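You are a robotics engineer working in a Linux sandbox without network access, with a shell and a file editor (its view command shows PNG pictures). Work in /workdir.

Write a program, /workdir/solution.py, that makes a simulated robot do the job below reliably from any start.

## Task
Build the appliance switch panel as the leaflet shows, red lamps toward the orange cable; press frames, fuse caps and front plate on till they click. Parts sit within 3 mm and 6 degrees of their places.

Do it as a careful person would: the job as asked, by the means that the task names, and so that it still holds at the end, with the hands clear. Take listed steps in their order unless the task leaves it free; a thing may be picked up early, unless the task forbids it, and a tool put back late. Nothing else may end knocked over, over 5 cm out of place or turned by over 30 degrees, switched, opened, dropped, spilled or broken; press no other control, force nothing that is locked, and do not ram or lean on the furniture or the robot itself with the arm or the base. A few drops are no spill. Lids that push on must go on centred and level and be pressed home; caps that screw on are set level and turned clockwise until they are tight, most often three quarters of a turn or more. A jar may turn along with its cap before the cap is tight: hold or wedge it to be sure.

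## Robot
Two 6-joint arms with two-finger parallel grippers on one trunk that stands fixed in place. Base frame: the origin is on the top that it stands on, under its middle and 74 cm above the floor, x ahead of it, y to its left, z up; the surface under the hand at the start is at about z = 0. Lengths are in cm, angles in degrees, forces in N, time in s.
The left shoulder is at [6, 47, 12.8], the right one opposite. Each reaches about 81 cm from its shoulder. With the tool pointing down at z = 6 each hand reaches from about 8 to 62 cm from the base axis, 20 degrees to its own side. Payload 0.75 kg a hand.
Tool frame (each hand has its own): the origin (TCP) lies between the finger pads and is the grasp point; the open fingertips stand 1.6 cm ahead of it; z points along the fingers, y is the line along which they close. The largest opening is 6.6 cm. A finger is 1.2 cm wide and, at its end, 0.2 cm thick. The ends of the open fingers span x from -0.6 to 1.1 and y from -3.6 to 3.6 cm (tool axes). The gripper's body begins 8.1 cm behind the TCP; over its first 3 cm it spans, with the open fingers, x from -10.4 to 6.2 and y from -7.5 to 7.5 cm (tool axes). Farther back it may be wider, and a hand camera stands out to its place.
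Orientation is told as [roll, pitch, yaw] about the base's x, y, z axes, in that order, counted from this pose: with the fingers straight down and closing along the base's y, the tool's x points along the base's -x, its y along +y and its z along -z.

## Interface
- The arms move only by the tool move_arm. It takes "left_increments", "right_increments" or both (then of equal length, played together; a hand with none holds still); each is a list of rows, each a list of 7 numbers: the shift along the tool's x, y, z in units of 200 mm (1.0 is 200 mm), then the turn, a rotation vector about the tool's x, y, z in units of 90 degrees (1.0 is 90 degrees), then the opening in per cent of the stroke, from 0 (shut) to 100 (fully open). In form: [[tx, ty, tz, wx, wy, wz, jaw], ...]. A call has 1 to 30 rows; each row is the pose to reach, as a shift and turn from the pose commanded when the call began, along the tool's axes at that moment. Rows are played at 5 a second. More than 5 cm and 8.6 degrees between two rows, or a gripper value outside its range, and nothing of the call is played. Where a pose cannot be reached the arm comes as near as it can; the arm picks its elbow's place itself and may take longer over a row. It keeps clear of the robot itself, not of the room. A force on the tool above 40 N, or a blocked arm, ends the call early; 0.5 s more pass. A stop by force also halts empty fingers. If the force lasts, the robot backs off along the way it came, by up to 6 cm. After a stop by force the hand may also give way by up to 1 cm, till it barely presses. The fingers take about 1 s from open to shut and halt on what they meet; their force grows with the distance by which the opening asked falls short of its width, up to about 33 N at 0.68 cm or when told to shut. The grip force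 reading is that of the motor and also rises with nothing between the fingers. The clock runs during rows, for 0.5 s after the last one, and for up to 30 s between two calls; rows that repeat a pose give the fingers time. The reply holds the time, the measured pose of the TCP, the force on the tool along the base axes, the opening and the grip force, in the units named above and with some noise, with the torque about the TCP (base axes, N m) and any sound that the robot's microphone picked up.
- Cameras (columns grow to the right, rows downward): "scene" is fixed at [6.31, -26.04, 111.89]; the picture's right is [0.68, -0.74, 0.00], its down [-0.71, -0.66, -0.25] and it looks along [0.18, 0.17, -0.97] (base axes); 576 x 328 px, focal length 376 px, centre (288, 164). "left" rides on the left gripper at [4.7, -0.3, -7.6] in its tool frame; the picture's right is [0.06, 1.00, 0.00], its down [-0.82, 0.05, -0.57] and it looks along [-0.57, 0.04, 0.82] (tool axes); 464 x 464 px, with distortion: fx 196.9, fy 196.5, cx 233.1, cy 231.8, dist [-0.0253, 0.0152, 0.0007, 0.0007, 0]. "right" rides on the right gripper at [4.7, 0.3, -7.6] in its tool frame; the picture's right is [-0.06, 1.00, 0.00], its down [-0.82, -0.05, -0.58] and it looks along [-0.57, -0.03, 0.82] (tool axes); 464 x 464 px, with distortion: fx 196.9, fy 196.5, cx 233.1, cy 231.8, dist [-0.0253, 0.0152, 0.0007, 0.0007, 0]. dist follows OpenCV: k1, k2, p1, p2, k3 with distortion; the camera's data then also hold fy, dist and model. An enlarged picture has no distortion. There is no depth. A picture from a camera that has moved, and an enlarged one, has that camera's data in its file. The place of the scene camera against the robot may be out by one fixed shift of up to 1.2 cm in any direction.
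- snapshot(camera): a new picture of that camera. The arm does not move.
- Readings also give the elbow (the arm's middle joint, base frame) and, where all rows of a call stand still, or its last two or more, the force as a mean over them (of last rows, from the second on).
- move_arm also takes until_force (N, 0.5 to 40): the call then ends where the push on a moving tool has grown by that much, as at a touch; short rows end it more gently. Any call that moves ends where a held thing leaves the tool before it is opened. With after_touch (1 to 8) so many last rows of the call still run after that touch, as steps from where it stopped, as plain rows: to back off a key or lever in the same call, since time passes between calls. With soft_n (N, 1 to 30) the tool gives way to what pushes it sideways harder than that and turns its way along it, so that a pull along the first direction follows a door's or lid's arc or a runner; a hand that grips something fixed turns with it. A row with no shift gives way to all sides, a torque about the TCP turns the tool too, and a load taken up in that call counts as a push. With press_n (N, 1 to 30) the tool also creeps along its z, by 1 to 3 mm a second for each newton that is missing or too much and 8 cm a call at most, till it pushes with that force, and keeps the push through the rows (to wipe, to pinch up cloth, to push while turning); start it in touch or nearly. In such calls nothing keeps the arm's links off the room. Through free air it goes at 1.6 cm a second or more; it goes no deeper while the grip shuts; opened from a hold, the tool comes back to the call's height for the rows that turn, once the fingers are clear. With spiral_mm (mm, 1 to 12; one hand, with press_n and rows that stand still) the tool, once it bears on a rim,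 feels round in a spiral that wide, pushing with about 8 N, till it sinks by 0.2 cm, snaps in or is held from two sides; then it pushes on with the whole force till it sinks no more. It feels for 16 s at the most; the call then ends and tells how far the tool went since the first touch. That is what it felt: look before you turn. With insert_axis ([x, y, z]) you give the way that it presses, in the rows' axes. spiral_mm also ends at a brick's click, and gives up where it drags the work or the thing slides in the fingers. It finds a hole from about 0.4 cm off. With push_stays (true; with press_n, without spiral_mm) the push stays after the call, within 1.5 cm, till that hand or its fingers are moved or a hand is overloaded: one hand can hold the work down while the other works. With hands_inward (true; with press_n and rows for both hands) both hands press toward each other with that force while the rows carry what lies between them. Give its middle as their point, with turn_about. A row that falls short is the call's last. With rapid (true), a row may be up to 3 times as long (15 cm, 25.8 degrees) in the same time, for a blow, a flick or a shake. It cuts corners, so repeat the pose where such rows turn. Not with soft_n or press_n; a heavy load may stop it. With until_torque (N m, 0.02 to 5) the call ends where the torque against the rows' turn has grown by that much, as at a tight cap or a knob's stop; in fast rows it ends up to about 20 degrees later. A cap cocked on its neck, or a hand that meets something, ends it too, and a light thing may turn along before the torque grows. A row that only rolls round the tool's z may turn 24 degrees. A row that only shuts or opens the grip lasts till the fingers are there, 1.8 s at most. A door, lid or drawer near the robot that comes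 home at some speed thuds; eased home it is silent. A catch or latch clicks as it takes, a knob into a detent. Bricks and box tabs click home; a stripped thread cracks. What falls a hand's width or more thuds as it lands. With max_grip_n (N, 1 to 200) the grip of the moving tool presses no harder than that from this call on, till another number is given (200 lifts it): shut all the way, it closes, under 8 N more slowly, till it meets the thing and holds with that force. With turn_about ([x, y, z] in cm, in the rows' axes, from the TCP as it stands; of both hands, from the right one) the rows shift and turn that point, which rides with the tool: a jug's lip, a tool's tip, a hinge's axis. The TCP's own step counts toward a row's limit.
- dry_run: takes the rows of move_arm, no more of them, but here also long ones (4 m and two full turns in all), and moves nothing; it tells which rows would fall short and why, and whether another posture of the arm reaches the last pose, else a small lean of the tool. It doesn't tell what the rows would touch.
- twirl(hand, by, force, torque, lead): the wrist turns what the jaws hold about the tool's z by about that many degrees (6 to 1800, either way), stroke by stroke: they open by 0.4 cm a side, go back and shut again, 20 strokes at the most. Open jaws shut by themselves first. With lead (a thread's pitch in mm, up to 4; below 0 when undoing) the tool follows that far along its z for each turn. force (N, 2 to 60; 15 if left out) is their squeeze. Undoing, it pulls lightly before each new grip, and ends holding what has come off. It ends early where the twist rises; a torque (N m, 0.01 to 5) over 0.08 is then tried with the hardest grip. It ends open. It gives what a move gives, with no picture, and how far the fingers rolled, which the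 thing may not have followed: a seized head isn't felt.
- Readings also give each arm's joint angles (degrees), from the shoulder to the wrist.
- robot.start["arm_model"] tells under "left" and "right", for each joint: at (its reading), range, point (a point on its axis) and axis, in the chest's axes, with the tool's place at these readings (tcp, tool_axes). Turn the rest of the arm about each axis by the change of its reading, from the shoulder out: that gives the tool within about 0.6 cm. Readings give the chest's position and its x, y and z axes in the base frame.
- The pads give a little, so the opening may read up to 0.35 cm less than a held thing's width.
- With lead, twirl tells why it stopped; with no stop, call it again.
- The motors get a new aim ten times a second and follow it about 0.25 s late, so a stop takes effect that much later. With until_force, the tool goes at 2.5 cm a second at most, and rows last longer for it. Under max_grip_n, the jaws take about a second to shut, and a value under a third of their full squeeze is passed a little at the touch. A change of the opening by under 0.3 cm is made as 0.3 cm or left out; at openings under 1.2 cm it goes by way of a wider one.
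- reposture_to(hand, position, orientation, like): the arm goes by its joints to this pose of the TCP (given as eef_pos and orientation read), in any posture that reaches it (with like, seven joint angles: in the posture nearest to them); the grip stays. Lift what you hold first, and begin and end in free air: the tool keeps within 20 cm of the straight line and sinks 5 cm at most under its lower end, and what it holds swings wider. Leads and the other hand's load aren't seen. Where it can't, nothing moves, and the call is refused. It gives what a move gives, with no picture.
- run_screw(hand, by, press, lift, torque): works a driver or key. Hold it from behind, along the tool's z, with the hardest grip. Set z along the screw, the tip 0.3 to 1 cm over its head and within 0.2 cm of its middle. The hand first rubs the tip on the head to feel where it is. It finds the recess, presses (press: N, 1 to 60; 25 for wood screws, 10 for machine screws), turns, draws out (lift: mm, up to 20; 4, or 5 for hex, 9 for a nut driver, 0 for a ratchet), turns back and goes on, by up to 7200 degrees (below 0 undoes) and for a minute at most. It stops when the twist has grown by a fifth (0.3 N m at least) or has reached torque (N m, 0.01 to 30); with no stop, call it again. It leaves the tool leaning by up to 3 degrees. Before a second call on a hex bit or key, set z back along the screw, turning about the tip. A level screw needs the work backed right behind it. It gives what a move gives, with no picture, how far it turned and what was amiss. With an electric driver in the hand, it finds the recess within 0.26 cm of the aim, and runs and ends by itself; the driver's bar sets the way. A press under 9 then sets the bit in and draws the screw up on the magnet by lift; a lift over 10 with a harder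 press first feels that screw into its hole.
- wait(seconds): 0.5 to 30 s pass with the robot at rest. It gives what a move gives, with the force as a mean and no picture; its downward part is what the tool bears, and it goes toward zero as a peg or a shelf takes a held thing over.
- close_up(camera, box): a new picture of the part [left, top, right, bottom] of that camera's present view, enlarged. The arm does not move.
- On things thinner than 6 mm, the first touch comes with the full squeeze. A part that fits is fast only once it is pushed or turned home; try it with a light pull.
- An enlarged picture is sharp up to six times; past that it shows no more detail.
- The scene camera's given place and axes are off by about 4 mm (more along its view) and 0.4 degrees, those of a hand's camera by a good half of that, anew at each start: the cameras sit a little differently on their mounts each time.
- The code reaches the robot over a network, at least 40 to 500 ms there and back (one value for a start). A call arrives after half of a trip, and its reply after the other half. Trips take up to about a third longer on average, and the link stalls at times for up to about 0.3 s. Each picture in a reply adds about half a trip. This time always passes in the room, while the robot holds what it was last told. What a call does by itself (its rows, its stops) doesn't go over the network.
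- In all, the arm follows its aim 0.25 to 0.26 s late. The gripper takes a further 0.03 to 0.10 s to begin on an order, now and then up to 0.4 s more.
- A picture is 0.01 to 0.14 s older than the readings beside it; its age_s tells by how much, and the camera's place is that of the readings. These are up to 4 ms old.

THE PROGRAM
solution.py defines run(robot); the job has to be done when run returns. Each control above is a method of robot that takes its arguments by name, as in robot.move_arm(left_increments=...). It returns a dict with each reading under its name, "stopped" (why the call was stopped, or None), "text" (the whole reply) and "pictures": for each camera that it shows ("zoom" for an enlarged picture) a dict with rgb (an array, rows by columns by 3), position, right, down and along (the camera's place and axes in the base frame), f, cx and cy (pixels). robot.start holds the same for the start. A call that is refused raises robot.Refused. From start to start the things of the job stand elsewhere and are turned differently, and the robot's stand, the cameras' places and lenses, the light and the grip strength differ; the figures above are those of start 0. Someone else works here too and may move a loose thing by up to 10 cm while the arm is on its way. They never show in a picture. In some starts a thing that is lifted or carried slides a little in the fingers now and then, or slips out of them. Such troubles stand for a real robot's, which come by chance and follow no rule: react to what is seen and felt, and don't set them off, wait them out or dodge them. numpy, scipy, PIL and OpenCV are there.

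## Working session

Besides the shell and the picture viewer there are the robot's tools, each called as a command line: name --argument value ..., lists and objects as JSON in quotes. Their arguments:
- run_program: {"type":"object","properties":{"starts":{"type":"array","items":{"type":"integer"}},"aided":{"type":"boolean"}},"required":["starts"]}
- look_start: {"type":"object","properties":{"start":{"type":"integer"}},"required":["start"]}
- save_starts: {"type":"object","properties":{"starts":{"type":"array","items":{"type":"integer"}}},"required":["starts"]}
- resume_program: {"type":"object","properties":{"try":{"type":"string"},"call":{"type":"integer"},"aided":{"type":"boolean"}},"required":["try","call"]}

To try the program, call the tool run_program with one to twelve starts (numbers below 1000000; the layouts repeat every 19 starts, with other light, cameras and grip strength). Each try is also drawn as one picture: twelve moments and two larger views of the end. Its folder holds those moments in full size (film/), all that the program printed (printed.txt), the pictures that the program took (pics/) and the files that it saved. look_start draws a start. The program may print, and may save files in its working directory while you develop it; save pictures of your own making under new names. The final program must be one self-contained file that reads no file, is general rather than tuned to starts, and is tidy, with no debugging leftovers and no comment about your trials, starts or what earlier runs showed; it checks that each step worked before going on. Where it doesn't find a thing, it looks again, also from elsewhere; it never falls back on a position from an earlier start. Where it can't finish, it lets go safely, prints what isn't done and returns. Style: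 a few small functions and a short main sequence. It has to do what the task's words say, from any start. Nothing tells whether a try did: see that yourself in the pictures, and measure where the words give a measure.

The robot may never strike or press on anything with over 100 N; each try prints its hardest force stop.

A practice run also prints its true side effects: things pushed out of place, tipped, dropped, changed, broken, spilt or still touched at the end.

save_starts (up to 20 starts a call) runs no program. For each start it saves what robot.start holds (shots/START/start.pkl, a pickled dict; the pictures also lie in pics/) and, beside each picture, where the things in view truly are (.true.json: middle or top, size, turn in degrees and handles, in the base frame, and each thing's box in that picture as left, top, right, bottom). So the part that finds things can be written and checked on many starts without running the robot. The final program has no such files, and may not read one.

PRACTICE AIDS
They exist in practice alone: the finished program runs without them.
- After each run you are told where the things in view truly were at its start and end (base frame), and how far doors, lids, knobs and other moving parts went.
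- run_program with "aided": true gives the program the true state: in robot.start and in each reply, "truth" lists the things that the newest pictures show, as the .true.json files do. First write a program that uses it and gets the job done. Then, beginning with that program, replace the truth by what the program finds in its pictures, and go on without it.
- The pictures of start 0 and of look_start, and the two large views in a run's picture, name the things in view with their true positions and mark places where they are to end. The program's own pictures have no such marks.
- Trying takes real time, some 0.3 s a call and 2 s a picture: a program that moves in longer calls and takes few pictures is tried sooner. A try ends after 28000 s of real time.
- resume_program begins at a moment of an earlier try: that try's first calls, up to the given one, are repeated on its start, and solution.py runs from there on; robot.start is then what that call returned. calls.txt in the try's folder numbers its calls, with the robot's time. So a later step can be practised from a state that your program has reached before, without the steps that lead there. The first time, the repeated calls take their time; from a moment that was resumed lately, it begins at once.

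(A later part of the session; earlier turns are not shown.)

```bash
cd /workdir && cat src/d_arm.py && cat src/f_world.py
```

```text
# ---------------------------------------------------------------- the arms

LINKS = [shift(*link) for link in ((0, 0, 0), (0, 0, 0), (6, 0, 30), (0, 0, 30), (0, 0, 0), (0, 0, 0))]
AXES = np.eye(3)[[2, 1, 1, 2, 1, 2]]
TOOL = 19.97
RANGES = np.array([(-170, 170), (-100, 67), (36, 172), (-120, 120), (18, 121), (-167, 167)])
FRICTION = np.array([.15, .75, .5, .08, .12, .1])
STIFFNESS = np.array([3.4, 5, 4.5, 1.5, 1.6, .5])
WIGGLE = np.array([0, -.4, 0, 0, 0, 0])
GAIN = 0.6
FINE_JOINTS = [1, 3, 4, 5]
STROKE, FOCAL, CENTRE = 6.6, 197, 232


class Hand:
    """One arm. Its joints are kept as the motors read them; with the offsets they give the true pose."""

    def __init__(self, robot, name):
        self.robot, self.name, self.side = robot, name, 1 if name == "left" else -1
        self.shoulder = np.add(robot.start["chest position"], (6, 47 * self.side, 0))
        self.offsets = np.zeros(6)
        self.mount = self.nominal = turn(z=-3.45 * self.side) @ shift(4.7, 0, -7.6) @ turn(y=-35) @ turn(z=90)
        self.clicked, self.load, self.white = False, None, np.ones(3)
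        self.read(robot.start)
        self.aim, self.jaw = self.joints.copy(), self.opening
        self.bias, self.way = np.array([0, 0, -.3, 0, 0, 0]), np.zeros(6)

    def forward(self, joints):
        pose = shift(*self.shoulder)
        for link, axis, degrees in zip(LINKS, AXES, joints):
            pose = pose @ link @ turn(*axis * degrees)
        return pose @ shift(z=TOOL)

    def inverse(self, pose):
        x, y, z = wrist = pose[:3, 3] - TOOL * pose[:3, 2] - self.shoulder
        upper, fore, reach = np.hypot(6, 30), 30, norm(wrist)
        bend = np.arccos(np.clip((reach ** 2 - upper ** 2 - fore ** 2) / (2 * upper * fore), -1, 1))
        rise = np.arctan2(np.hypot(x, y), z) - np.arctan2(fore * np.sin(bend), upper + fore * np.cos(bend))
        arm = np.degrees([np.arctan2(y, x), rise - np.arctan2(6, 30), bend + np.arctan2(6, 30)])
        rest = (inv(turn(z=arm[0]) @ turn(y=arm[1] + arm[2])) @ pose)[:3, :3]
        return np.r_[arm, np.degrees([np.arctan2(rest[1, 2], rest[0, 2]), np.arccos(min(rest[2, 2], 1)),
                                      np.arctan2(rest[2, 1], -rest[2, 0])])]

    def joints_for(self, pose):
        return self.inverse(pose) - self.offsets

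    def room(self, pose):
        """How many degrees the arm has left at this pose before a joint's limit or the robot's mast."""
        joints, arm = self.joints_for(pose), (pose[:3, 3] - TOOL * pose[:3, 2] - self.shoulder)[:2]
        mast = norm(self.shoulder[:2] + arm * np.clip(-self.shoulder[:2] @ arm / (arm @ arm), 0, 1))
        return min((joints - RANGES[:, 0]).min(), (RANGES[:, 1] - joints).min(), 3 * (mast - 7))

    def pose_at(self, joints):
        return self.forward(joints + self.offsets)

    @property
    def pose(self):
        return self.pose_at(self.joints)

    def fingers(self):
        return placed(fingers(self.opening - 0.1) + knuckles(self.opening), self.pose)

    def carried(self):
        return placed(self.load.part.kind.shape, self.pose @ self.load.pose) if self.load else []

    def empty(self):
        return not self.load or self.opening < self.load.grip.width - 0.45

    def read(self, reply):
        pose = shift(*reply[self.name + "_eef_pos"])
        pose[:3, :3] = Rotation.from_euler("xyz", reply[self.name + "_orientation"], degrees=True).as_matrix()
        self.joints, self.opening = self.inverse(pose @ DOWN), reply[self.name + "_opening"]
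        for sound in re.findall("snap|pop", " ".join(re.findall("heard:.*", reply["text"]))):
            self.clicked = sound == "snap"
        return reply

    def longest_row(self, rows):
        """The longest step between rows of joint angles, as a share of what a row may be."""
        poses = [self.forward(row) for row in rows]
        steps = np.array([untwist(inv(a) @ b) for a, b in zip(poses, poses[1:])])
        return max(norm(steps[:, :3], axis=1).max() / 4.6, norm(steps[:, 3:], axis=1).max() / 8,
                   np.abs(rows[1] - rows[0]).max() / 8)

    def send(self, aims, **options):
        """Plays a list of aims for the joints, cut into rows and calls of lawful size."""
        rows = [self.aim]
        for aim in aims:
            start, count = rows[-1], 1
            while (excess := self.longest_row(np.linspace(start, aim, count + 1))) > 1:
                count = int(count * excess) + 1
            rows += list(np.linspace(start, aim, count + 1)[1:])
        for first in range(1, len(rows), 22):
            part, back = rows[first:first + 22], inv(self.forward(self.aim))
            steps = [[*untwist(back @ self.forward(q)) / [20, 20, 20, 90, 90, 90], 100 * min(self.jaw / STROKE, 1)]
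                     for q in part]
            options[self.name + "_increments"] = np.round(steps, 6).tolist()
            reply = self.read(self.robot.move_arm(**options))
            self.aim, reply["stopped"] = part[-1], reply["stopped"] or "out of reach" in reply["text"]
            if reply["stopped"]:
                self.aim, self.way = self.joints.copy(), np.zeros(6)
                break
        if self.load and self.empty():
            raise Mishap("it slipped out of the fingers")
        return reply

    def follow(self, path, **options):
        """Moves the joints along a path; each aim leads its joint by what friction holds back."""
        last, way, lead, aims, moved = self.joints, self.way, self.aim - self.joints, [], np.zeros(6, bool)
        for joints in path:
            moves = np.abs(joints - last) > 0.02
            way = np.where(moves, np.sign(joints - last), way)
            lead = np.where(moves, self.bias + FRICTION * way, lead)
            aims.append(joints + lead)
            last, moved = joints, moved | moves
        reply = self.send(aims[:-1] + [aims[-1] + WIGGLE, aims[-1], aims[-1]], **options)
        if not reply["stopped"]:
            self.bias += GAIN * moved * (self.aim - self.joints - self.bias - FRICTION * way)
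            self.bias, self.way = np.clip(self.bias, -2, 2), way
        return reply

    def line(self, pose, start=None):
        """Joint angles along the straight way to a pose."""
        start = self.pose if start is None else start
        step = untwist(inv(start) @ pose)
        count = int(max(norm(step[:3]) / 2.5, norm(step[3:]) / 6)) + 1
        return [self.joints_for(start @ twist(step * (k + 1) / count)) for k in range(count)]

    def within_reach(self, pose):
        """Joint angles for a pose, or for one nearer to the middle of the arm's reach."""
        outward = (pose[:3, 3] - TOOL * pose[:3, 2] - self.shoulder) * [1, 1, 0]
        inward = outward * (40 / norm(outward) - 1)
        options = [shift(*inward * share) @ pose for share in np.arange(0, 1.01, 0.05)]
        best = next((p for p in options if self.room(p) > 0), pose)
        return np.clip(self.joints_for(best), *RANGES.T)

    def travel(self, pose, height=16.0):
        """Goes up, across at no less than a height, and down to a pose."""
        start = self.pose
        ends = [[self.within_reach(shift(z=rise) @ p) for rise in np.linspace(0, max(height - p[2, 3], 0), 4)]
                for p in (start, pose)]
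        across = []
        for joints in np.linspace(ends[0][-1], ends[1][-1], 8)[1:-1]:
            there = self.pose_at(joints)
            across.append(self.within_reach(shift(z=max(height - there[2, 3], 0)) @ there))
        path = [self.joints] + ends[0][1:] + across + ends[1][::-1]
        if self.follow([b for a, b in zip(path, path[1:]) if np.abs(b - a).max() > 0.01] or path[-1:])["stopped"]:
            raise Mishap("the arm was stopped on its way")

    def rise(self, height):
        self.follow(self.line(shift(z=height) @ self.pose))

    def trim(self, pose, point, free):
        """The joint angles that bring a point of the tool to where the pose has it, moving only some joints."""
        def miss(joints):
            there = self.pose_at(joints)
            return np.r_[apply(there, point) - apply(pose, point), untwist(there @ inv(pose))[3:] * [.02, .02, .06]]
        joints = self.joints.copy()
        for _ in range(2):
            slopes = np.array([(miss(joints + 0.01 * np.eye(6)[k]) - miss(joints)) / 0.01 for k in free]).T
            joints[free] -= np.linalg.solve(slopes.T @ slopes + 1e-5 * np.eye(len(free)), slopes.T @ miss(joints))
        return joints

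    def miss(self, pose, point=TIP):
        """How far a point of the tool is from where a pose has it."""
        return apply(self.pose, point) - apply(pose, point)

    def settle(self, pose, point=TIP, within=0.1, tries=4):
        """Goes straight to a pose and trims until a point of the tool is there."""
        self.follow(self.line(pose))
        for _ in range(tries):
            miss = self.miss(pose, point)
            if norm(miss[:2]) < within and abs(miss[2]) < within + 0.05:
                break
            self.follow([self.trim(pose, point, FINE_JOINTS if norm(miss) < 0.35 else list(range(6)))])

    def set_jaw(self, opening):
        self.jaw = opening
        self.send([self.aim] * 5)

    def feel_in(self, radius):
        """Feels round for a hole below with a light push, then lets the push off."""
        down = self.forward(self.aim)[:3, :3].T @ [0, 0, -1]
        self.send([self.aim] * 5, press_n=6, spiral_mm=10 * radius, insert_axis=down.round(4).tolist())
        self.aim = self.joints + self.bias

    def renew_aim(self):
        """Makes the commanded pose known again after a call in which the arm sought its own way."""
        pose = self.forward(self.aim)
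        angles = Rotation.from_matrix((pose @ inv(DOWN))[:3, :3]).as_euler("xyz", degrees=True)
        like = self.read(self.robot.wait(seconds=0.5))[self.name + "_joint angles"]
        with suppress(self.robot.Refused):
            self.read(self.robot.reposture_to(hand=self.name, position=pose[:3, 3].round(3).tolist(),
                                              orientation=angles.round(3).tolist(), like=like))

    def press(self, point):
        """Pushes straight down with a point of the tool, harder step by step, until it clicks or slides off."""
        rest, start = self.joints + self.bias, apply(self.pose, point)
        levers = [start[2] - apply(self.pose_at(self.joints + 0.01 * axis), point)[2] for axis in np.eye(6)]
        for newtons in range(6, 43, 3):
            lead = newtons * np.degrees(levers) / STIFFNESS
            reply = self.send([rest + lead + np.clip(2 * lead, -FRICTION, FRICTION)] * 2)
            note("   press", newtons, apply(self.pose, point), np.array(reply[self.name + "_contact_force"]), "heard" in reply["text"]); raw(self, reply)
            if self.clicked or reply["stopped"] or norm((apply(self.pose, point) - start)[:2]) > 0.7:
                break
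        self.send([rest])

    def viewpoint(self, point, distance, yaw=0.0, lean=0.0):
        """A pose from which the camera has a point clear of the fingers, leaning over as far as the reach needs."""
        x, y, _ = np.subtract(point, self.shoulder)
        for lean in np.arange(lean, 60, 4):
            tool = turn(*np.array([y, -x, 0]) * lean / np.hypot(x, y)) @ turn(z=yaw) @ DOWN @ turn(y=5)
            pose = shift(*point) @ tool @ turn(y=-5) @ shift(z=-distance) @ turn(y=5) @ shift(*-self.mount[:3, 3])
            if self.room(pose) > 0:
                return pose

    def look(self, point, radius):
        """An enlarged picture of what lies within a radius of a point."""
        x, y, z = apply(inv(self.pose @ self.mount), point)
        half = np.clip(FOCAL * radius * norm([x, y, z]) / z ** 2, 39, 230)
        middle = np.clip(CENTRE + FOCAL * np.array([x, y]) / z, half, 464 - half)
        box = np.rint(np.r_[middle - half, middle + half]).astype(int).tolist()
        shot = self.robot.close_up(camera=self.name, box=box)["pictures"]["zoom"]
        return Picture(shot, self.pose @ self.mount, self.white)
# ---------------------------------------------------------------- what lies where

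BOX_HEIGHT = 6.65
BENCH = [block((-60, 60), 160, (-9, -6.65), "any"), block((-14, 18), 88, (-6.65, -5.45), "wood"),
         Solid([(18.6 + x + 0.79 * z, y, z - 6.65) for x in (-1.2, 9) for y in (-22, 22) for z in (0, 28)], "any")]
GROUNDS = (0, 1, len(BENCH))  # the solids of a scene on which loose parts lie: table, board and the box's base
ON_BASE = [rod([(radius, 0), (radius, height)], "finger", x, y) for x, y, radius, height in
           ((0, 0, 6, 3), (0, 0, 3, 110), (6, 47, 11.3, 3), (6, 47, 8, 18), (6, -47, 11.3, 3), (6, -47, 8, 18))]
TILES = [(x, y * side) for side in (1, -1) for x, y in ((39, 39), (19, 39), (19, 13), (39, 13))]
FRINGE = [(x, y * side) for side in (1, -1) for x, y in ((29, 26), (10, 24), (30, 58), (47, 26), (26, 2))]
BOX_VIEWS = ((0, 0, 25), (-90, 20, 25), (0, 30, 25), (90, 10, 25), (0, 0, 16))
DOUBTS = np.r_[5, 5, .2, 10, np.tile([2, .7, .7, 3, 1.5, 4, .2, .2, .2, .25, .25, .25], 2)]


def levelled(pose):
    return shift(*pose[:2, 3], BOX_HEIGHT) @ turn(z=heading(pose))


class Part:
    def __init__(self, kind, pose):
        self.kind, self.pose, self.seated, self.colour = kind, pose, False, None

    @property
    def middle(self):
        return apply(self.pose, self.kind.middle)


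class World:
    """The two hands, the box and the parts that have been found."""

    def __init__(self, robot):
        self.hands = [Hand(robot, "left"), Hand(robot, "right")]
        self.box, self.parts, self.stands = Part(KINDS["box"], shift(33, 0, BOX_HEIGHT)), [], []
        self.bench, self.box_seen = self.box.pose, False
        self.busy, self.failures, self.hint = self.hands[0], [], None

    def panel(self):
        """The box and the parts that sit in it, as one shape."""
        return BOX + [solid for part in self.parts if part.seated
                      for solid in moved(part.kind.shape, inv(self.box.pose) @ part.pose)]

    def scene(self, but=()):
        return (placed(BENCH, self.bench) + placed(BOX, self.box.pose) + placed(ON_BASE, np.eye(4)) +
                [item for part in self.parts if part not in but for item in placed(part.kind.shape, part.pose)])

    def levels(self, picture):
        """A function that tells how high the bench or the panel is where a pixel shows it."""
        eye, scene = picture.pose[:3, 3], self.scene([part for part in self.parts if not part.seated])
        def level(pixel):
            ray = picture.rays([pixel])
            return eye[2] + ray[0, 2] * min(cast(scene, eye, ray)[0][0], 200)
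        return level

    def failed_at(self, kind, point):
        """The hands and grips with which a part at about this point could not be taken."""
        return [(hand, grip) for other, at, hand, grip in self.failures if other is kind and norm(at - point) < 1]

    def use(self, hand):
        """Parks the other hand, out of this one's way."""
        for other in self.hands:
            park = shift(28, 42 * other.side, 25) @ DOWN
            if other is not hand and norm(other.pose[:3, 3] - park[:3, 3]) > 4:
                self.busy = other
                other.travel(park, 22)
        self.busy = hand or self.busy
        return hand

    def nearest_hand(self, point):
        return min(self.hands, key=lambda hand: norm(hand.shoulder - point))

    def find_box(self):
        kind = self.box.kind
        for x, y in [(33, 0)] + TILES:
            hand = self.use(self.nearest_hand((x, y, 0)))
            hand.travel(hand.viewpoint((x, y, 5), 38), 22)
            picture = hand.look((x, y, 5), 22)
            spotter = Spotter(picture, kind, norm(picture.pose[:3, 3] - (x, y, 5)))
            for _, pose in spotter.best(lambda pixel: BOX_HEIGHT - 5.45, lambda pixel: True, 4)[:1]:
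                fits = [Fit([picture], self.panel(), pose @ turn(z=yaw), hand.fingers() + hand.carried(),
                            (2, 2, 2, 5, 5, 5), 1.5) for yaw in (0, 90, 180, 270)]
                fit = max(fits, key=lambda fit: fit.share + picture.most("orange", apply(fit.pose, CABLE), 0.6))
                note("box", [round(f.share, 2) for f in fits], [picture.most("orange", apply(f.pose, CABLE), 0.6) for f in fits])
                if fit.share > 0.45:
                    return self.move_box(levelled(fit.pose))
        raise Stuck("the switch box was not found")

    def calibrate(self):
        """Learns each arm's joint offsets, camera mount and colour cast from views of the box and of the fingers."""
        start, sights = self.box.pose, []
        for hand in self.hands:
            self.use(hand)
            seen = 0
            for yaw, lean, distance in BOX_VIEWS + BOX_VIEWS:
                hand.jaw = STROKE if distance > 20 else 4
                hand.travel(hand.viewpoint(self.box.pose[:3, 3], distance, yaw, lean), 18 if seen > 2 else 22)
                picture = hand.look(self.box.pose[:3, 3], 11 if seen else 14)
                guess = self.box.pose if seen else Spotter(picture, self.box.kind, distance).polish(self.box.pose)[1]
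                for reach in (3, 0.6):
                    fit = Fit([picture], BOX, guess, hand.fingers(), (3, 3, 2, 5, 5, 5), reach)
                    guess = fit.pose
                note("calibrate", hand.name, yaw, lean, distance, round(fit.share, 2))
                if fit.share > 0.6:
                    sights.append((hand, hand.joints, inv(picture.pose) @ fit.pose))
                    rim = np.median(picture.colours(picture.project(apply(fit.pose, RIM))), 0)
                    seen += 1
                    hand.white = hand.white * (rim / rim.mean()) ** (1 / seen)
                    note("white", hand.white, rim)
                if distance < 20:
                    picture = hand.look(hand.pose[:3, 3], 4)
                    fit = Fit([picture], fingers(hand.opening), hand.pose, (), (.3,) * 6, 0.5)
                    note("fingers", round(fit.share, 2), untwist(inv(hand.pose) @ fit.pose))
                    sights += [(hand, None, inv(picture.pose) @ fit.pose @ shift(x=.06))] * int(fit.share > 0.65)
                self.adjust(start, sights)
                if seen >= len(BOX_VIEWS):
                    break
            if seen < 3:
                raise Stuck("the box could not be measured")

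    def adjust(self, start, sights):
        def misses(values):
            self.box.pose = self.bench = start @ shift(*values[:3]) @ turn(z=values[3])
            for hand, own in zip(self.hands, values[4:].reshape(2, 12)):
                hand.offsets, hand.mount = own[:6], hand.nominal @ twist(own[6:])
            return np.concatenate([values / DOUBTS] + [
                untwist(hand.mount @ seen) / (.04, .04, .05, .5, .5, .5) if joints is None else
                untwist(inv(self.box.pose) @ hand.pose_at(joints) @ hand.mount @ seen) / (.03, .03, .04, .12, .12, .08)
                for hand, joints, seen in sights])
        misses(least_squares(misses, np.zeros(28), loss="soft_l1", f_scale=2, x_scale=DOUBTS, xtol=1e-4).x)

    def track_box(self, hand, loose=()):
        """Measures the box with the parts in it anew: it stands loose, and the arm's errors change with its posture."""
        shape, others = self.panel(), hand.fingers() + hand.carried()
        others += [item for part in loose for item in placed(part.kind.shape, part.pose)]
        pictures, guess = [], levelled(self.box.pose)
        for radius, reach in ((8, 0.6), (16, 1.5)):
            pictures.insert(0, hand.look(apply(hand.pose, (0, 0, 4)), radius))
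            near, far = (Fit(pictures, shape, guess, others, (.5, .5, .15, .15, .15, 1.5), r) for r in (0, reach))
            fit = far if far.share > near.share + 0.02 else near
            if fit.share > 0.45 and fit.count > 600:
                break
        note("panel", [round(f.share, 2) for f in (near, far)], fit.count, untwist(inv(self.box.pose) @ fit.pose), picture=pictures[0], items=[("box", fit.pose)] + [(p.kind.name, fit.pose @ inv(self.box.pose) @ p.pose) for p in self.parts if p.seated], fingers=(hand.opening, hand.pose))
        self.box_seen = False
        if fit.share > 0.35:
            self.move_box(fit.pose)

    def move_box(self, pose):
        change, self.box_seen = pose @ inv(self.box.pose), True
        for part in [part for part in self.parts if part.seated] + [self.box]:
            part.pose = change @ part.pose

    def recognise(self, hand, kind, guess, but=(), margin=1.0):
        """Looks closely for a part near a guess; returns its pose and how well it agrees with the picture."""
        middle = apply(guess, kind.middle)
        picture = hand.look(middle, 1.3 * kind.radius + margin)
        spotter = Spotter(picture, kind, norm(middle - picture.pose[:3, 3]))
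        near = picture.project(middle), spotter.size * (0.6 + margin / kind.radius)
        options = [(0, guess), spotter.polish(guess)] + spotter.best(
            self.levels(picture), lambda pixel: norm(pixel - near[0]) < near[1], 4)[:2]
        others, results = self.scene(but) + hand.fingers(), []
        for _, pose in options:
            upright = kind.period == 1 and pose[2, 2] > 0.9
            spread = (.6, .6, .15, 1, 1, .1) if upright else (.6, .6, .6, 6, 6, 6)
            fit = Fit([picture], kind.shape, pose, others, spread, 0.15 * kind.radius)
            paints = max(spotter.score(fit.pose), (fit.share - 0.1) * kind.large)
            results.append(((paints + fit.share) / 2 - max(0.45 - fit.share, 0), fit.pose))
        quality, pose = max(results, key=lambda result: result[0] + 0.08 * (result is results[0]))
        pose = kind.rested(picture, pose, others)
        note("recognise", kind.name, apply(pose, kind.middle), round(angle(pose[:3, 2], (0, 0, 1))), round(heading(pose)), f"{quality:.2f} {quality:.2f}", picture=picture, guess=guess, found=pose, kind=kind.name, fingers=(hand.opening, hand.pose))
        return kind.nearest(pose, guess), quality, picture

    def taken(self, kind, point):
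        """Whether a known part is at a point, so that no part of this kind can be."""
        def inside(part):
            low, high = part.kind.corners.min(0) - (0.3, 0.3, 3), part.kind.corners.max(0) + 0.3
            local = apply(inv(part.pose), point)
            twin = part.kind is kind and norm(point - part.middle) < 0.7 * kind.radius
            return twin or np.all((local > low) & (local < high))
        return any(inside(part) for part in self.parts)

    def missing(self):
        families = [part.kind.family for part in self.parts]
        return [kind for kind in KINDS.values() if families.count(kind.family) < KIT.get(kind.family, 0)]

    def worth_a_look(self, kind, point):
        """Whether a missing part of this kind could be at a point, within reach."""
        return (kind in self.missing() and 0 < point[0] < 58 and abs(point[1]) < 68 and
                not self.taken(kind, point) and len(self.failed_at(kind, point)) < 3)

    def scan(self, hand, point, radius, sure):
        """Adds the missing parts that the hand sees, with more than some sureness, within a radius of a point."""
        picture = hand.look(point, radius)
        eye = picture.pose[:3, 3]
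        note("scan", point, picture=picture, fingers=(hand.opening, hand.pose))
        for kind in self.missing():
            scene, tried = self.scene() + hand.fingers(), []

            def free(pixel):
                return cast(scene, eye, picture.rays([pixel]))[1][0] in GROUNDS

            for score, guess in Spotter(picture, kind, norm(eye - point)).best(self.levels(picture), free, 10):
                middle = apply(guess, kind.middle)
                if (score < sure - 0.08 or not self.worth_a_look(kind, middle) or
                        any(norm(middle - other) < 0.7 * kind.radius for other in tried)):
                    continue
                tried.append(middle)
                pose, quality, _ = self.recognise(hand, kind, guess)
                if quality > sure and not self.taken(kind, apply(pose, kind.middle)):
                    self.parts.append(Part(kind, pose))
                    self.stands += [(pose[:2, 3], kind.radius + 1)] * (kind.stand > 0)

    def survey(self, sure=0.6):
        """Looks at one place after another until no part is missing."""
        places = TILES + FRINGE
        if self.hint is not None:
            places = [self.hint] + sorted(places, key=lambda place: norm(place - self.hint))
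        for x, y in places:
            if not self.missing():
                break
            hand = self.use(self.nearest_hand((x, y, 0)))
            hand.jaw = STROKE
            hand.travel(hand.viewpoint((x, y, 2), 38), 22)
            self.scan(hand, np.array((x, y, 2)), 16.5, sure)

    def lose(self, part, near):
        """Gives up the place of a part; it will be looked for near a point first."""
        self.parts.remove(part)
        self.hint = near[:2]


KIT = {"plate": 1, "frame": 2, "blue switch": 1, "green switch": 1, "yellow switch": 1, "fuse module": 4,
       "black switch": 1, "cap": 4, "fuse": 4}
```

```bash
cd /workdir && cat src/a_geom.py src/b_models.py src/g_grips.py src/h_plan.py src/j_main.py; cat build.py; cat harness.py; cat /tmp/ed.py
```

```text
import re
from contextlib import suppress

import cv2
import numpy as np
from scipy.ndimage import distance_transform_edt
from scipy.optimize import least_squares
from scipy.spatial import ConvexHull
from scipy.spatial.transform import Rotation

inv, norm = np.linalg.inv, np.linalg.norm


# ---------------------------------------------------------------- poses (4 x 4, cm and degrees)

def shift(x=0.0, y=0.0, z=0.0):
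    pose = np.eye(4)
    pose[:3, 3] = x, y, z
    return pose


def turn(x=0.0, y=0.0, z=0.0):
    """The turn by a rotation vector."""
    pose = np.eye(4)
    pose[:3, :3] = cv2.Rodrigues(np.radians([float(x), float(y), float(z)]))[0]
    return pose


def twist(v):
    """The pose for six numbers: a shift, then a rotation vector."""
    return shift(*v[:3]) @ turn(*v[3:])


def untwist(pose):
    return np.r_[pose[:3, 3], Rotation.from_matrix(pose[:3, :3]).as_rotvec(degrees=True)]


def apply(pose, points):
    return np.asarray(points, float) @ pose[:3, :3].T + pose[:3, 3]


def heading(pose):
    return np.degrees(np.arctan2(pose[1, 0], pose[0, 0]))


DOWN = turn(y=180)


class Mishap(Exception):
    """A try went wrong and may be made again."""


class Stuck(Exception):
    """A step cannot be done."""


# ---------------------------------------------------------------- shapes made of convex solids

class Solid:
    """A convex body with its faces, its edges and the brightness that it may show."""

    def __init__(self, points, paint):
        self.points, self.paint = np.array(points, float), paint
        hull = ConvexHull(self.points)
        faces = hull.equations
        self.planes = faces[np.unique(faces.round(4) + 0.0, axis=0, return_index=True)[1]]
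        edges = {tuple(sorted(np.delete(corners, k)))
                 for face, corners, around in zip(faces, hull.simplices, hull.neighbors)
                 for k in range(3) if face[:3] @ faces[around[k], :3] < 0.9999}
        self.edges = self.points[np.array(sorted(edges))]


def block(x, y, z, paint):
    """A cuboid; a single number is a width about zero, a pair is a span."""
    spans = [(-s / 2, s / 2) if np.isscalar(s) else s for s in (x, y, z)]
    return Solid([(a, b, c) for a in spans[0] for b in spans[1] for c in spans[2]], paint)


def rod(profile, paint, x=0.0, y=0.0, sides=20):
    """A round body about the z axis from (radius, height) pairs."""
    around = np.arange(sides) * 2 * np.pi / sides
    return Solid([(x + r * np.cos(a), y + r * np.sin(a), z) for r, z in profile for a in around], paint)


def moved(shape, pose):
    return [Solid(apply(pose, solid.points), solid.paint) for solid in shape]


def grid(length, width, z, xs, ys, paint):
    """A flat sheet with a window at each pair of the spans xs and ys."""
    x_cuts = [-length / 2, *np.ravel(xs), length / 2]
    y_cuts = [-width / 2, *np.ravel(ys), width / 2]
    return ([block(span, width, z, paint) for span in zip(x_cuts[::2], x_cuts[1::2])] +
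            [block(row, span, z, paint) for row in xs for span in zip(y_cuts[::2], y_cuts[1::2])])
# ---------------------------------------------------------------- the parts

# darkest and brightest shade, log of red and of blue over green, and how far the hue may stray
PAINTS = dict(any=(.15, .75, 0, 0, 1), white=(.75, .95, 0, 0, .07), black=(.002, .24, 0, .04, .15),
              grey=(.35, .62, -.03, .06, .07), steel=(.25, .8, -.01, .04, .08), brass=(.25, .9, .17, -.5, .1),
              brown=(.1, .24, .27, -.22, .08), wood=(.3, .7, .15, -.27, .08), yellow=(.35, .8, .18, -1.1, .12),
              red=(.15, .5, 1.5, -.15, .25), green=(.12, .55, -.65, -.48, .12), blue=(.12, .55, -.45, .65, .12),
              orange=(.15, .6, .7, -.7, .15), dark=(.002, .18, 0, 0, 3), finger=(0, .1, 0, 0, .2))
SLOTS = (3.81, 1.27, -1.27, -3.81)


def windows(width):
    return [(y - width / 2, y + width / 2) for y in SLOTS[::-1]]


def module(paint, top):
    return [block(3.95, 2.16, (0, 2.15), "black"), block(5, 2.47, (2.15, 2.42), "white"),
            block(3.17, 2, (2.42, top), paint)]


def switch(paint):
    rocker = [(x, y, z) for y in (-.88, .88) for x, z in ((-1.58, 3.4), (.7, 3.4), (-1.58, 3.48), (.7, 3.63))]
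    return module(paint, 3.48) + [block((.87, 1.41), 1.22, (3.48, 3.68), "red"), Solid(rocker, paint)]


BOX = ([block((-9.48, 11.47), 20.96, (-5.45, -3.7), "brown"), block(13.8, 10.8, (-3.7, -3.19), "white")] +
       grid(14.62, 14.61, (-3.7, 0), [(-6.9, 6.9)], [(-5.4, 5.4)], "white") +
       [rod([(.245, 0), (.245, .62), (.12, .92)], "brass", x, y, 12) for x in (-3, 3) for y in (-6.05, 6.05)] +
       [block((9, 10.4), .9, (-3.7, -1.5), "orange")])
CABLE = (9.7, 0, -1.7)
RIM = [(x, y, 0) for x in (-6, -4.5, -1, 1, 4.5, 6) for y in (-6.3, 6.3)]
FRAME = grid(5.7, 11.5, (0, .6), [(-2.06, 2.06)], windows(2.32), "grey") + [
    block(x, sorted((end * y0, end * y1)), (0, .6), "grey") for end in (-1, 1)
    for x, y0, y1 in ((5.7, 6.37, 6.7), ((-2.85, -.31), 5.75, 6.37), ((.31, 2.85), 5.75, 6.37))]
HOLDER = module("white", 3.63) + [rod([(.53, 3.63), (.53, 4.08)], "brass"), rod([(.37, 4), (.37, 4.085)], "black")]
FERRULE = [(.268, 0), (.318, .05), (.318, .465), (.296, .49)]
FUSE = [rod(FERRULE, "steel", sides=16), rod([(.296, .49), (.296, 2.05)], "dark", sides=16),
        rod([(r, 2.54 - z) for r, z in FERRULE], "steel", sides=16)]
RACKED_FUSE = [rod([(.39, 1.19), (.39, 1.2)], "dark"), rod([(.296, 1.2), (.296, 2.05)], "dark"), FUSE[2]]
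CAP = [rod([(.815, 0), (.805, 1.6), (.73, 1.7)], "black")]
PLATE = (grid(14.6, 14.6, (1, 1.3), [(-4.7, -1.3), (1.3, 4.7)], windows(2.2), "steel") +
         grid(14.6, 14.6, (0, 1), [(-7.1, 7.1)], [(-7.1, 7.1)], "steel"))


def fingers(opening):
    """The front part of both fingers in the tool's frame."""
    return [Solid([(x, side * (opening / 2 + y), z) for x, y, z in
                   [(x, y, 1.6) for x in (-.256, .819) for y in (0, .02)] +
                   [(x, y, -2.5) for x in (-1.674, 1.62) for y in (.427, 1.871)]], "finger") for side in (-1, 1)]


def knuckles(opening):
    """What the gripper hides of a hand's picture behind its fingers."""
    return [Solid([(x, side * (opening / 2 + y), z) for low, inner, z in ((-1.67, .43, -2.5), (-2.9, .77, -6))
                   for x in (low, 1.7) for y in (inner, 9)], "finger") for side in (-1, 1)]


TIP = np.array([0.27, 0, 1.6])
# ---------------------------------------------------------------- where the gripper fits

FINGER_DOTS = np.array([(x, y, 1.6 - back) for back in (0, .3, .6, 1, 1.4, 1.9, 2.5, 3.2, 4.1, 5.5, 7.5)
                        for x in np.linspace(-.3 - .33 * back, .85 + .2 * back, 4)
                        for y in (.02 * back, .2 + .42 * back)])
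BODY_DOTS = np.array([(x, y, -8.1) for x in np.linspace(-10.4, 6.2, 10) for y in np.linspace(-7.5, 7.5, 9)] +
                     [(x, y, z) for x in (-10.4, 0, 6.2) for y in (-7.5, 0, 7.5) for z in (-11, -16)] +
                     [(x, y, -7) for x in (3.5, 6.2) for y in (-1.5, 1.5)])


class Grip:
    """A way to hold a part: the tool's pose in the part's frame, and the width between the fingers."""

    def __init__(self, point, yaw, tilt, width, cost=0.0):
        lift = 0.55 * abs(np.sin(np.radians(tilt)))
        self.pose = shift(*point) @ shift(z=lift) @ turn(z=yaw) @ turn(y=tilt) @ DOWN @ shift(*-TIP)
        self.yaw, self.tilt, self.width, self.cost = yaw, tilt, width, cost


def grips(spots, yaws, width, tilts, cost=0.0):
    return [Grip(spot, yaw, tilt, width, cost + (tilt / 20) ** 2) for spot in spots for yaw in yaws
            for tilt in range(tilts[0], tilts[1] + 1, 6)]


ALONG, ACROSS, ROUND = (-90, 90), (0, 180), range(0, 360, 15)
MODULES = [name for name in KINDS if name.endswith(("switch", "module"))]
MODULE_GRIPS = grips([(0, 0, 2.62)], ALONG, 3.17, (-54, 54)) + grips([(0, 0, 2.62)], ACROSS, 2.0, (-54, 54), 1)
RAILS = [(x, y) for x in (-2.455, 2.455) for y in (-1.27, 1.27)]
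FRAME_GRIPS = [grip for z, cost in ((-.2, 0), (.15, 3)) for grip in grips([(0, 0, z)], ALONG, 5.7, (-36, 36), cost) +
               grips([(x, y, z) for x, y in RAILS], ALONG, .79, (-30, 30), cost + 1.5)]
# The plate is held through two windows, with the lower corners of the fingertips between the blocks that it lies on.
PLATE_GRIPS = [Grip((0, -np.copysign(0.95 + 0.011 * abs(tilt), yaw * tilt), .75), yaw, tilt, 2.6, (tilt / 20) ** 2)
               for yaw in ALONG for tilt in range(-36, 37, 6)]
GRIPS = {"frame": FRAME_GRIPS,
         "plate": PLATE_GRIPS,
         "cap": grips([(0, 0, .6)], ROUND, 1.56, (-54, 0)),
         "fuse": grips([(0, 0, 1.75)], ROUND, .6, (-54, 0)),
         **dict.fromkeys(MODULES, MODULE_GRIPS)}
BODY_GRIPS = [Grip((0, 0, 0.55), yaw, tilt, width) for yaws, width in ((ALONG, 3.95), (ACROSS, 2.16))
              for yaw in yaws for tilt in range(-180, 180, 10) if abs(tilt) >= 60]


class Room:
    """Measures how clear of a scene the gripper is."""

    def __init__(self, scene):
        planes = [solid.planes @ inv(pose) for solid, pose in scene]
        self.starts = np.cumsum([0] + [len(p) for p in planes[:-1]])
        self.planes = np.concatenate(planes).astype(np.float32)

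    def depth(self, points):
        """About how far each point is outside the scene."""
        heights = self.planes[:, :3] @ np.float32(points).T + self.planes[:, 3:]
        return np.maximum.reduceat(heights, self.starts).min(0)

    def gap(self, pose, opening):
        """What is left of the gripper's clearance after a margin that grows toward the wrist."""
        side = FINGER_DOTS + (0, opening / 2, 0)
        dots = np.r_[side, side * (1, -1, 1), BODY_DOTS]
        return (self.depth(apply(pose, dots)) - 0.07 * (1.6 - dots[:, 2])).min()
# ---------------------------------------------------------------- choosing how to move a part

SPOTS = [(x, y) for x in (13, 24, 28, 32, 36, 40, 44) for y in range(-44, 45, 4)]
RING = np.array([(r * np.cos(a), r * np.sin(a), 0) for r in (0.3, 0.65, 1) for a in np.arange(16) * np.pi / 8])
RELAY_COST = 3.0


class Seat:
    """A place in the box. On its way down a part first meets something at the height entry above it, and it is
    let go at the height drop. If it has to click, spread tells how far apart the fingers are that press it."""

    def __init__(self, family, place, entry, drop=0.0, spread=None, colour=None):
        self.kind, self.pose, self.colour = KINDS[family], shift(*place), colour
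        self.entry, self.drop, self.spread = entry, drop, spread
        self.name = f"{colour or ''} {family} at x {place[0]}, y {place[1]} in the box".strip()

    def fits(self, part):
        return not part.seated and part.kind.family == self.kind.family and part.colour in (None, self.colour)


class Move:
    """One pick and place. Its target is in the box's frame if it is the seat, else in the base frame."""

    def __init__(self, cost, hand, grip, target, final):
        self.cost, self.hand, self.grip, self.target, self.final = cost, hand, grip, target, final


class Planner:
    """Finds the easiest way of a part to its seat, if need be by way of a free spot where it is gripped anew."""

    def __init__(self, world, part):
        self.world, self.part, self.kind = world, part, part.kind
        self.room, self.known = Room(world.scene([part])), {}

    def strain(self, hand, grip, pose, play):
        """The cost of a grip on the part at a pose, with the fingers some play wider; infinite if it cannot be had."""
        tool = pose @ grip.pose
        key = hand.name, grip.width + play, np.rint(20 * tool).astype(int).tobytes()
            left = min(hand.room(p) for p in (tool, shift(z=4) @ tool, tool @ shift(z=-4)))
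            gap = self.room.gap(tool, min(grip.width + play, STROKE)) if left > 3 else 0
            self.known[key] = 10 / left + 0.05 / gap if gap > 0.05 else np.inf

    def picks(self, grips):
        """The grips that can be had where the part lies, with their costs; those that were tried before cost more."""
        options = [(self.strain(hand, grip, self.part.pose, 1.2), hand, grip)
                   for hand in self.world.hands for grip in grips]
        failed = [(hand, grip.yaw) for hand, grip in self.world.failed_at(self.kind, self.part.middle)]
        return [(cost + grip.cost / 4 + failed.count((hand, grip.yaw)), hand, grip)
                for cost, hand, grip in options if cost < np.inf]

    def insertions(self, seat):
        box, play = shift(z=seat.drop) @ self.world.box.pose, 0.1 if seat.drop > 1 else 0.5
        moves = [Move(grip.cost + self.strain(hand, grip, box @ target, play), hand, grip, target, True)
                 for hand in self.world.hands for grip in GRIPS[self.kind.family]
                 for target in seat.kind.alike(seat.pose, 15)]
        return sorted((move for move in moves if move.cost < np.inf), key=lambda move: move.cost)

    def free_spots(self):
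        """Level places on the board or the table with nothing on them."""
        ring = RING * (self.kind.radius + 0.8)
        for x, y in SPOTS:
            for level in (0, 1.2):
                if (self.room.depth(ring + (x, y, level + 0.7)).min() > 0.5 and
                        self.room.depth(ring + (x, y, level - 0.3)).max() < 0 and
                        all(norm(at - (x, y)) > radius + self.kind.radius for at, radius in self.world.stands)):
                    yield shift(x, y, level)

    def relays(self, picks, rests, onward):
        """Moves that set the part down elsewhere in one of some rests, with the cost of the onward moves from there."""
        picks = sorted(picks, key=lambda pick: pick[0])[:24]
        ways = [(0.02 * (norm(spot[:3, 3] - self.part.middle) + norm(spot[:3, 3] - self.world.box.middle)), spot)
                for spot in self.free_spots()]
        good = 0
        for way, spot in sorted(ways, key=lambda item: item[0]):
            if good > 30 or not picks:
                return
            for pose in [spot @ turn(z=yaw) @ rest for yaw in range(0, 360, 30) for rest in rests]:
                cost, hand, grip = min(((cost + self.strain(hand, grip, pose, 1.2), hand, grip)
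                                        for cost, hand, grip in picks), key=lambda pick: pick[0])
                if cost < np.inf:
                    later = min([move.cost + self.strain(move.hand, move.grip, pose, 1.2) for move in onward] + [40])
                    good += later < 40
                    yield Move(RELAY_COST + cost + way + later, hand, grip, pose, False)

    def best(self, seat):
        family = self.kind.family
        picks, insertions = self.picks(GRIPS[family]), self.insertions(seat)
        if not insertions:
            return None
        costs = {(hand, grip): cost for cost, hand, grip in picks}
        moves = [Move(move.cost + costs[move.hand, move.grip], move.hand, move.grip, move.target, True)
                 for move in insertions if (move.hand, move.grip) in costs]
        if family != "fuse" and min([move.cost for move in moves] + [np.inf]) > insertions[0].cost + RELAY_COST + 1:
            moves += self.relays(picks, UPRIGHT, insertions[:6])
        if not moves and family in MODULES:
            slanted = [Move(0, hand, grip, None, False) for hand in self.world.hands for grip in GRIPS[family]
                       if abs(grip.tilt) == 48]
            moves += self.relays(self.picks(BODY_GRIPS), self.kind.rests[1:], slanted)
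        return min(moves, key=lambda move: move.cost, default=None)
# ---------------------------------------------------------------- the job

def get_ready(world):
    """Finds the box, learns the arms' errors on it, and finds the parts."""
    for _ in range(3):
        try:
            world.find_box()
            world.calibrate()
            return world.survey()
        except Mishap:
            free_hand(world)
    raise Stuck("the arms cannot move freely")


def run(robot):
    world, seats = World(robot), list(LEAFLET)
    try:
        get_ready(world)
        while seats:
            fill(world, seats[0])
            seats.pop(0)
        print("The panel is built.")
    except (Stuck, Mishap, robot.Refused) as trouble:
        print(f"Stopped because {trouble}. Not done:", "; ".join(seat.name for seat in seats))
        with suppress(Mishap, robot.Refused):
            free_hand(world)
    with suppress(Mishap, robot.Refused):
        world.use(None)
"""dev: makes the self-contained program from src"""
import glob,re,sys,ast
HEAD='''"""Builds the appliance switch panel: frames, switches, fuse modules, fuses, caps and the front plate.

The hand cameras find the box and the parts by fitting their shapes to pictures. Each part is gripped, measured in
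the fingers, lowered into its seat and, where it has to click, pressed home. LEAFLET lists the seats in order.
"""
'''
parts=[open(f).read().rstrip('\n') for f in sorted(glob.glob('/workdir/src/*.py'))]
text=HEAD+'\n\n\n'.join(parts)+'\n'
lines=[l for l in text.split('\n') if not re.match(r'\s*(note\(|firm = fit$)',l)]
text='\n'.join(lines)
tree=ast.parse(text)
names={n.id for n in ast.walk(tree) if isinstance(n,ast.Name)}
assert not names&{'note','force','truth','raw','open'},names&{'note','force','truth','raw','open'}
out=sys.argv[1] if len(sys.argv)>1 else '/workdir/final.py'
open(out,'w').write(text)
print(len(lines),'lines; over 120:',[i+1 for i,l in enumerate(lines) if len(l)>120])
import sys; sys.path.insert(0,'/workdir')
import os; os.environ['OMP_NUM_THREADS']='1'; os.environ['OPENBLAS_NUM_THREADS']='1'
from dev import *
g=load(); globals().update({k:v for k,v in g.items() if k[0]!='_'}); cv2.setNumThreads(1)
import traceback
RESUME=open('/workdir/resume.txt').read().split()
def run(robot):
    try:
        if RESUME: w,first=restore(g,robot,'/workdir/runs/'+RESUME[0])
        else:
            w,first=World(Spy(robot)),0; w.find_box(); w.calibrate(); w.survey(); note('missing',[k.name for k in w.missing()])
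        if os.path.exists('/workdir/hook.py'): exec(open('/workdir/hook.py').read(),dict(g,g=g,w=w))
        try:
            for k in range(first,len(LEAFLET)):
                save(w,f's{k}',k); fill(w,LEAFLET[k])
            save(w,'end',len(LEAFLET)); note('DONE')
        except Stuck as e:
            note('STUCK',LEAFLET[k].name,e); free_hand(w)
        w.use(None)
    except Exception:
        note('CRASH',traceback.format_exc()); print('crash',traceback.format_exc()[-200:])
def sub(f,a,b,n=1):
    f='/workdir/src/'+f if '/' not in f else f
    s=open(f).read(); assert s.count(a)>=1,(f,a); assert n!=1 or s.count(a)==1,(f,a,s.count(a)); open(f,'w').write(s.replace(a,b))
def between(f,a,b,new):
    f='/workdir/src/'+f
    s=open(f).read(); i=s.index(a); j=s.index(b,i+1) if b else len(s); open(f,'w').write(s[:i]+new+s[j:])
```

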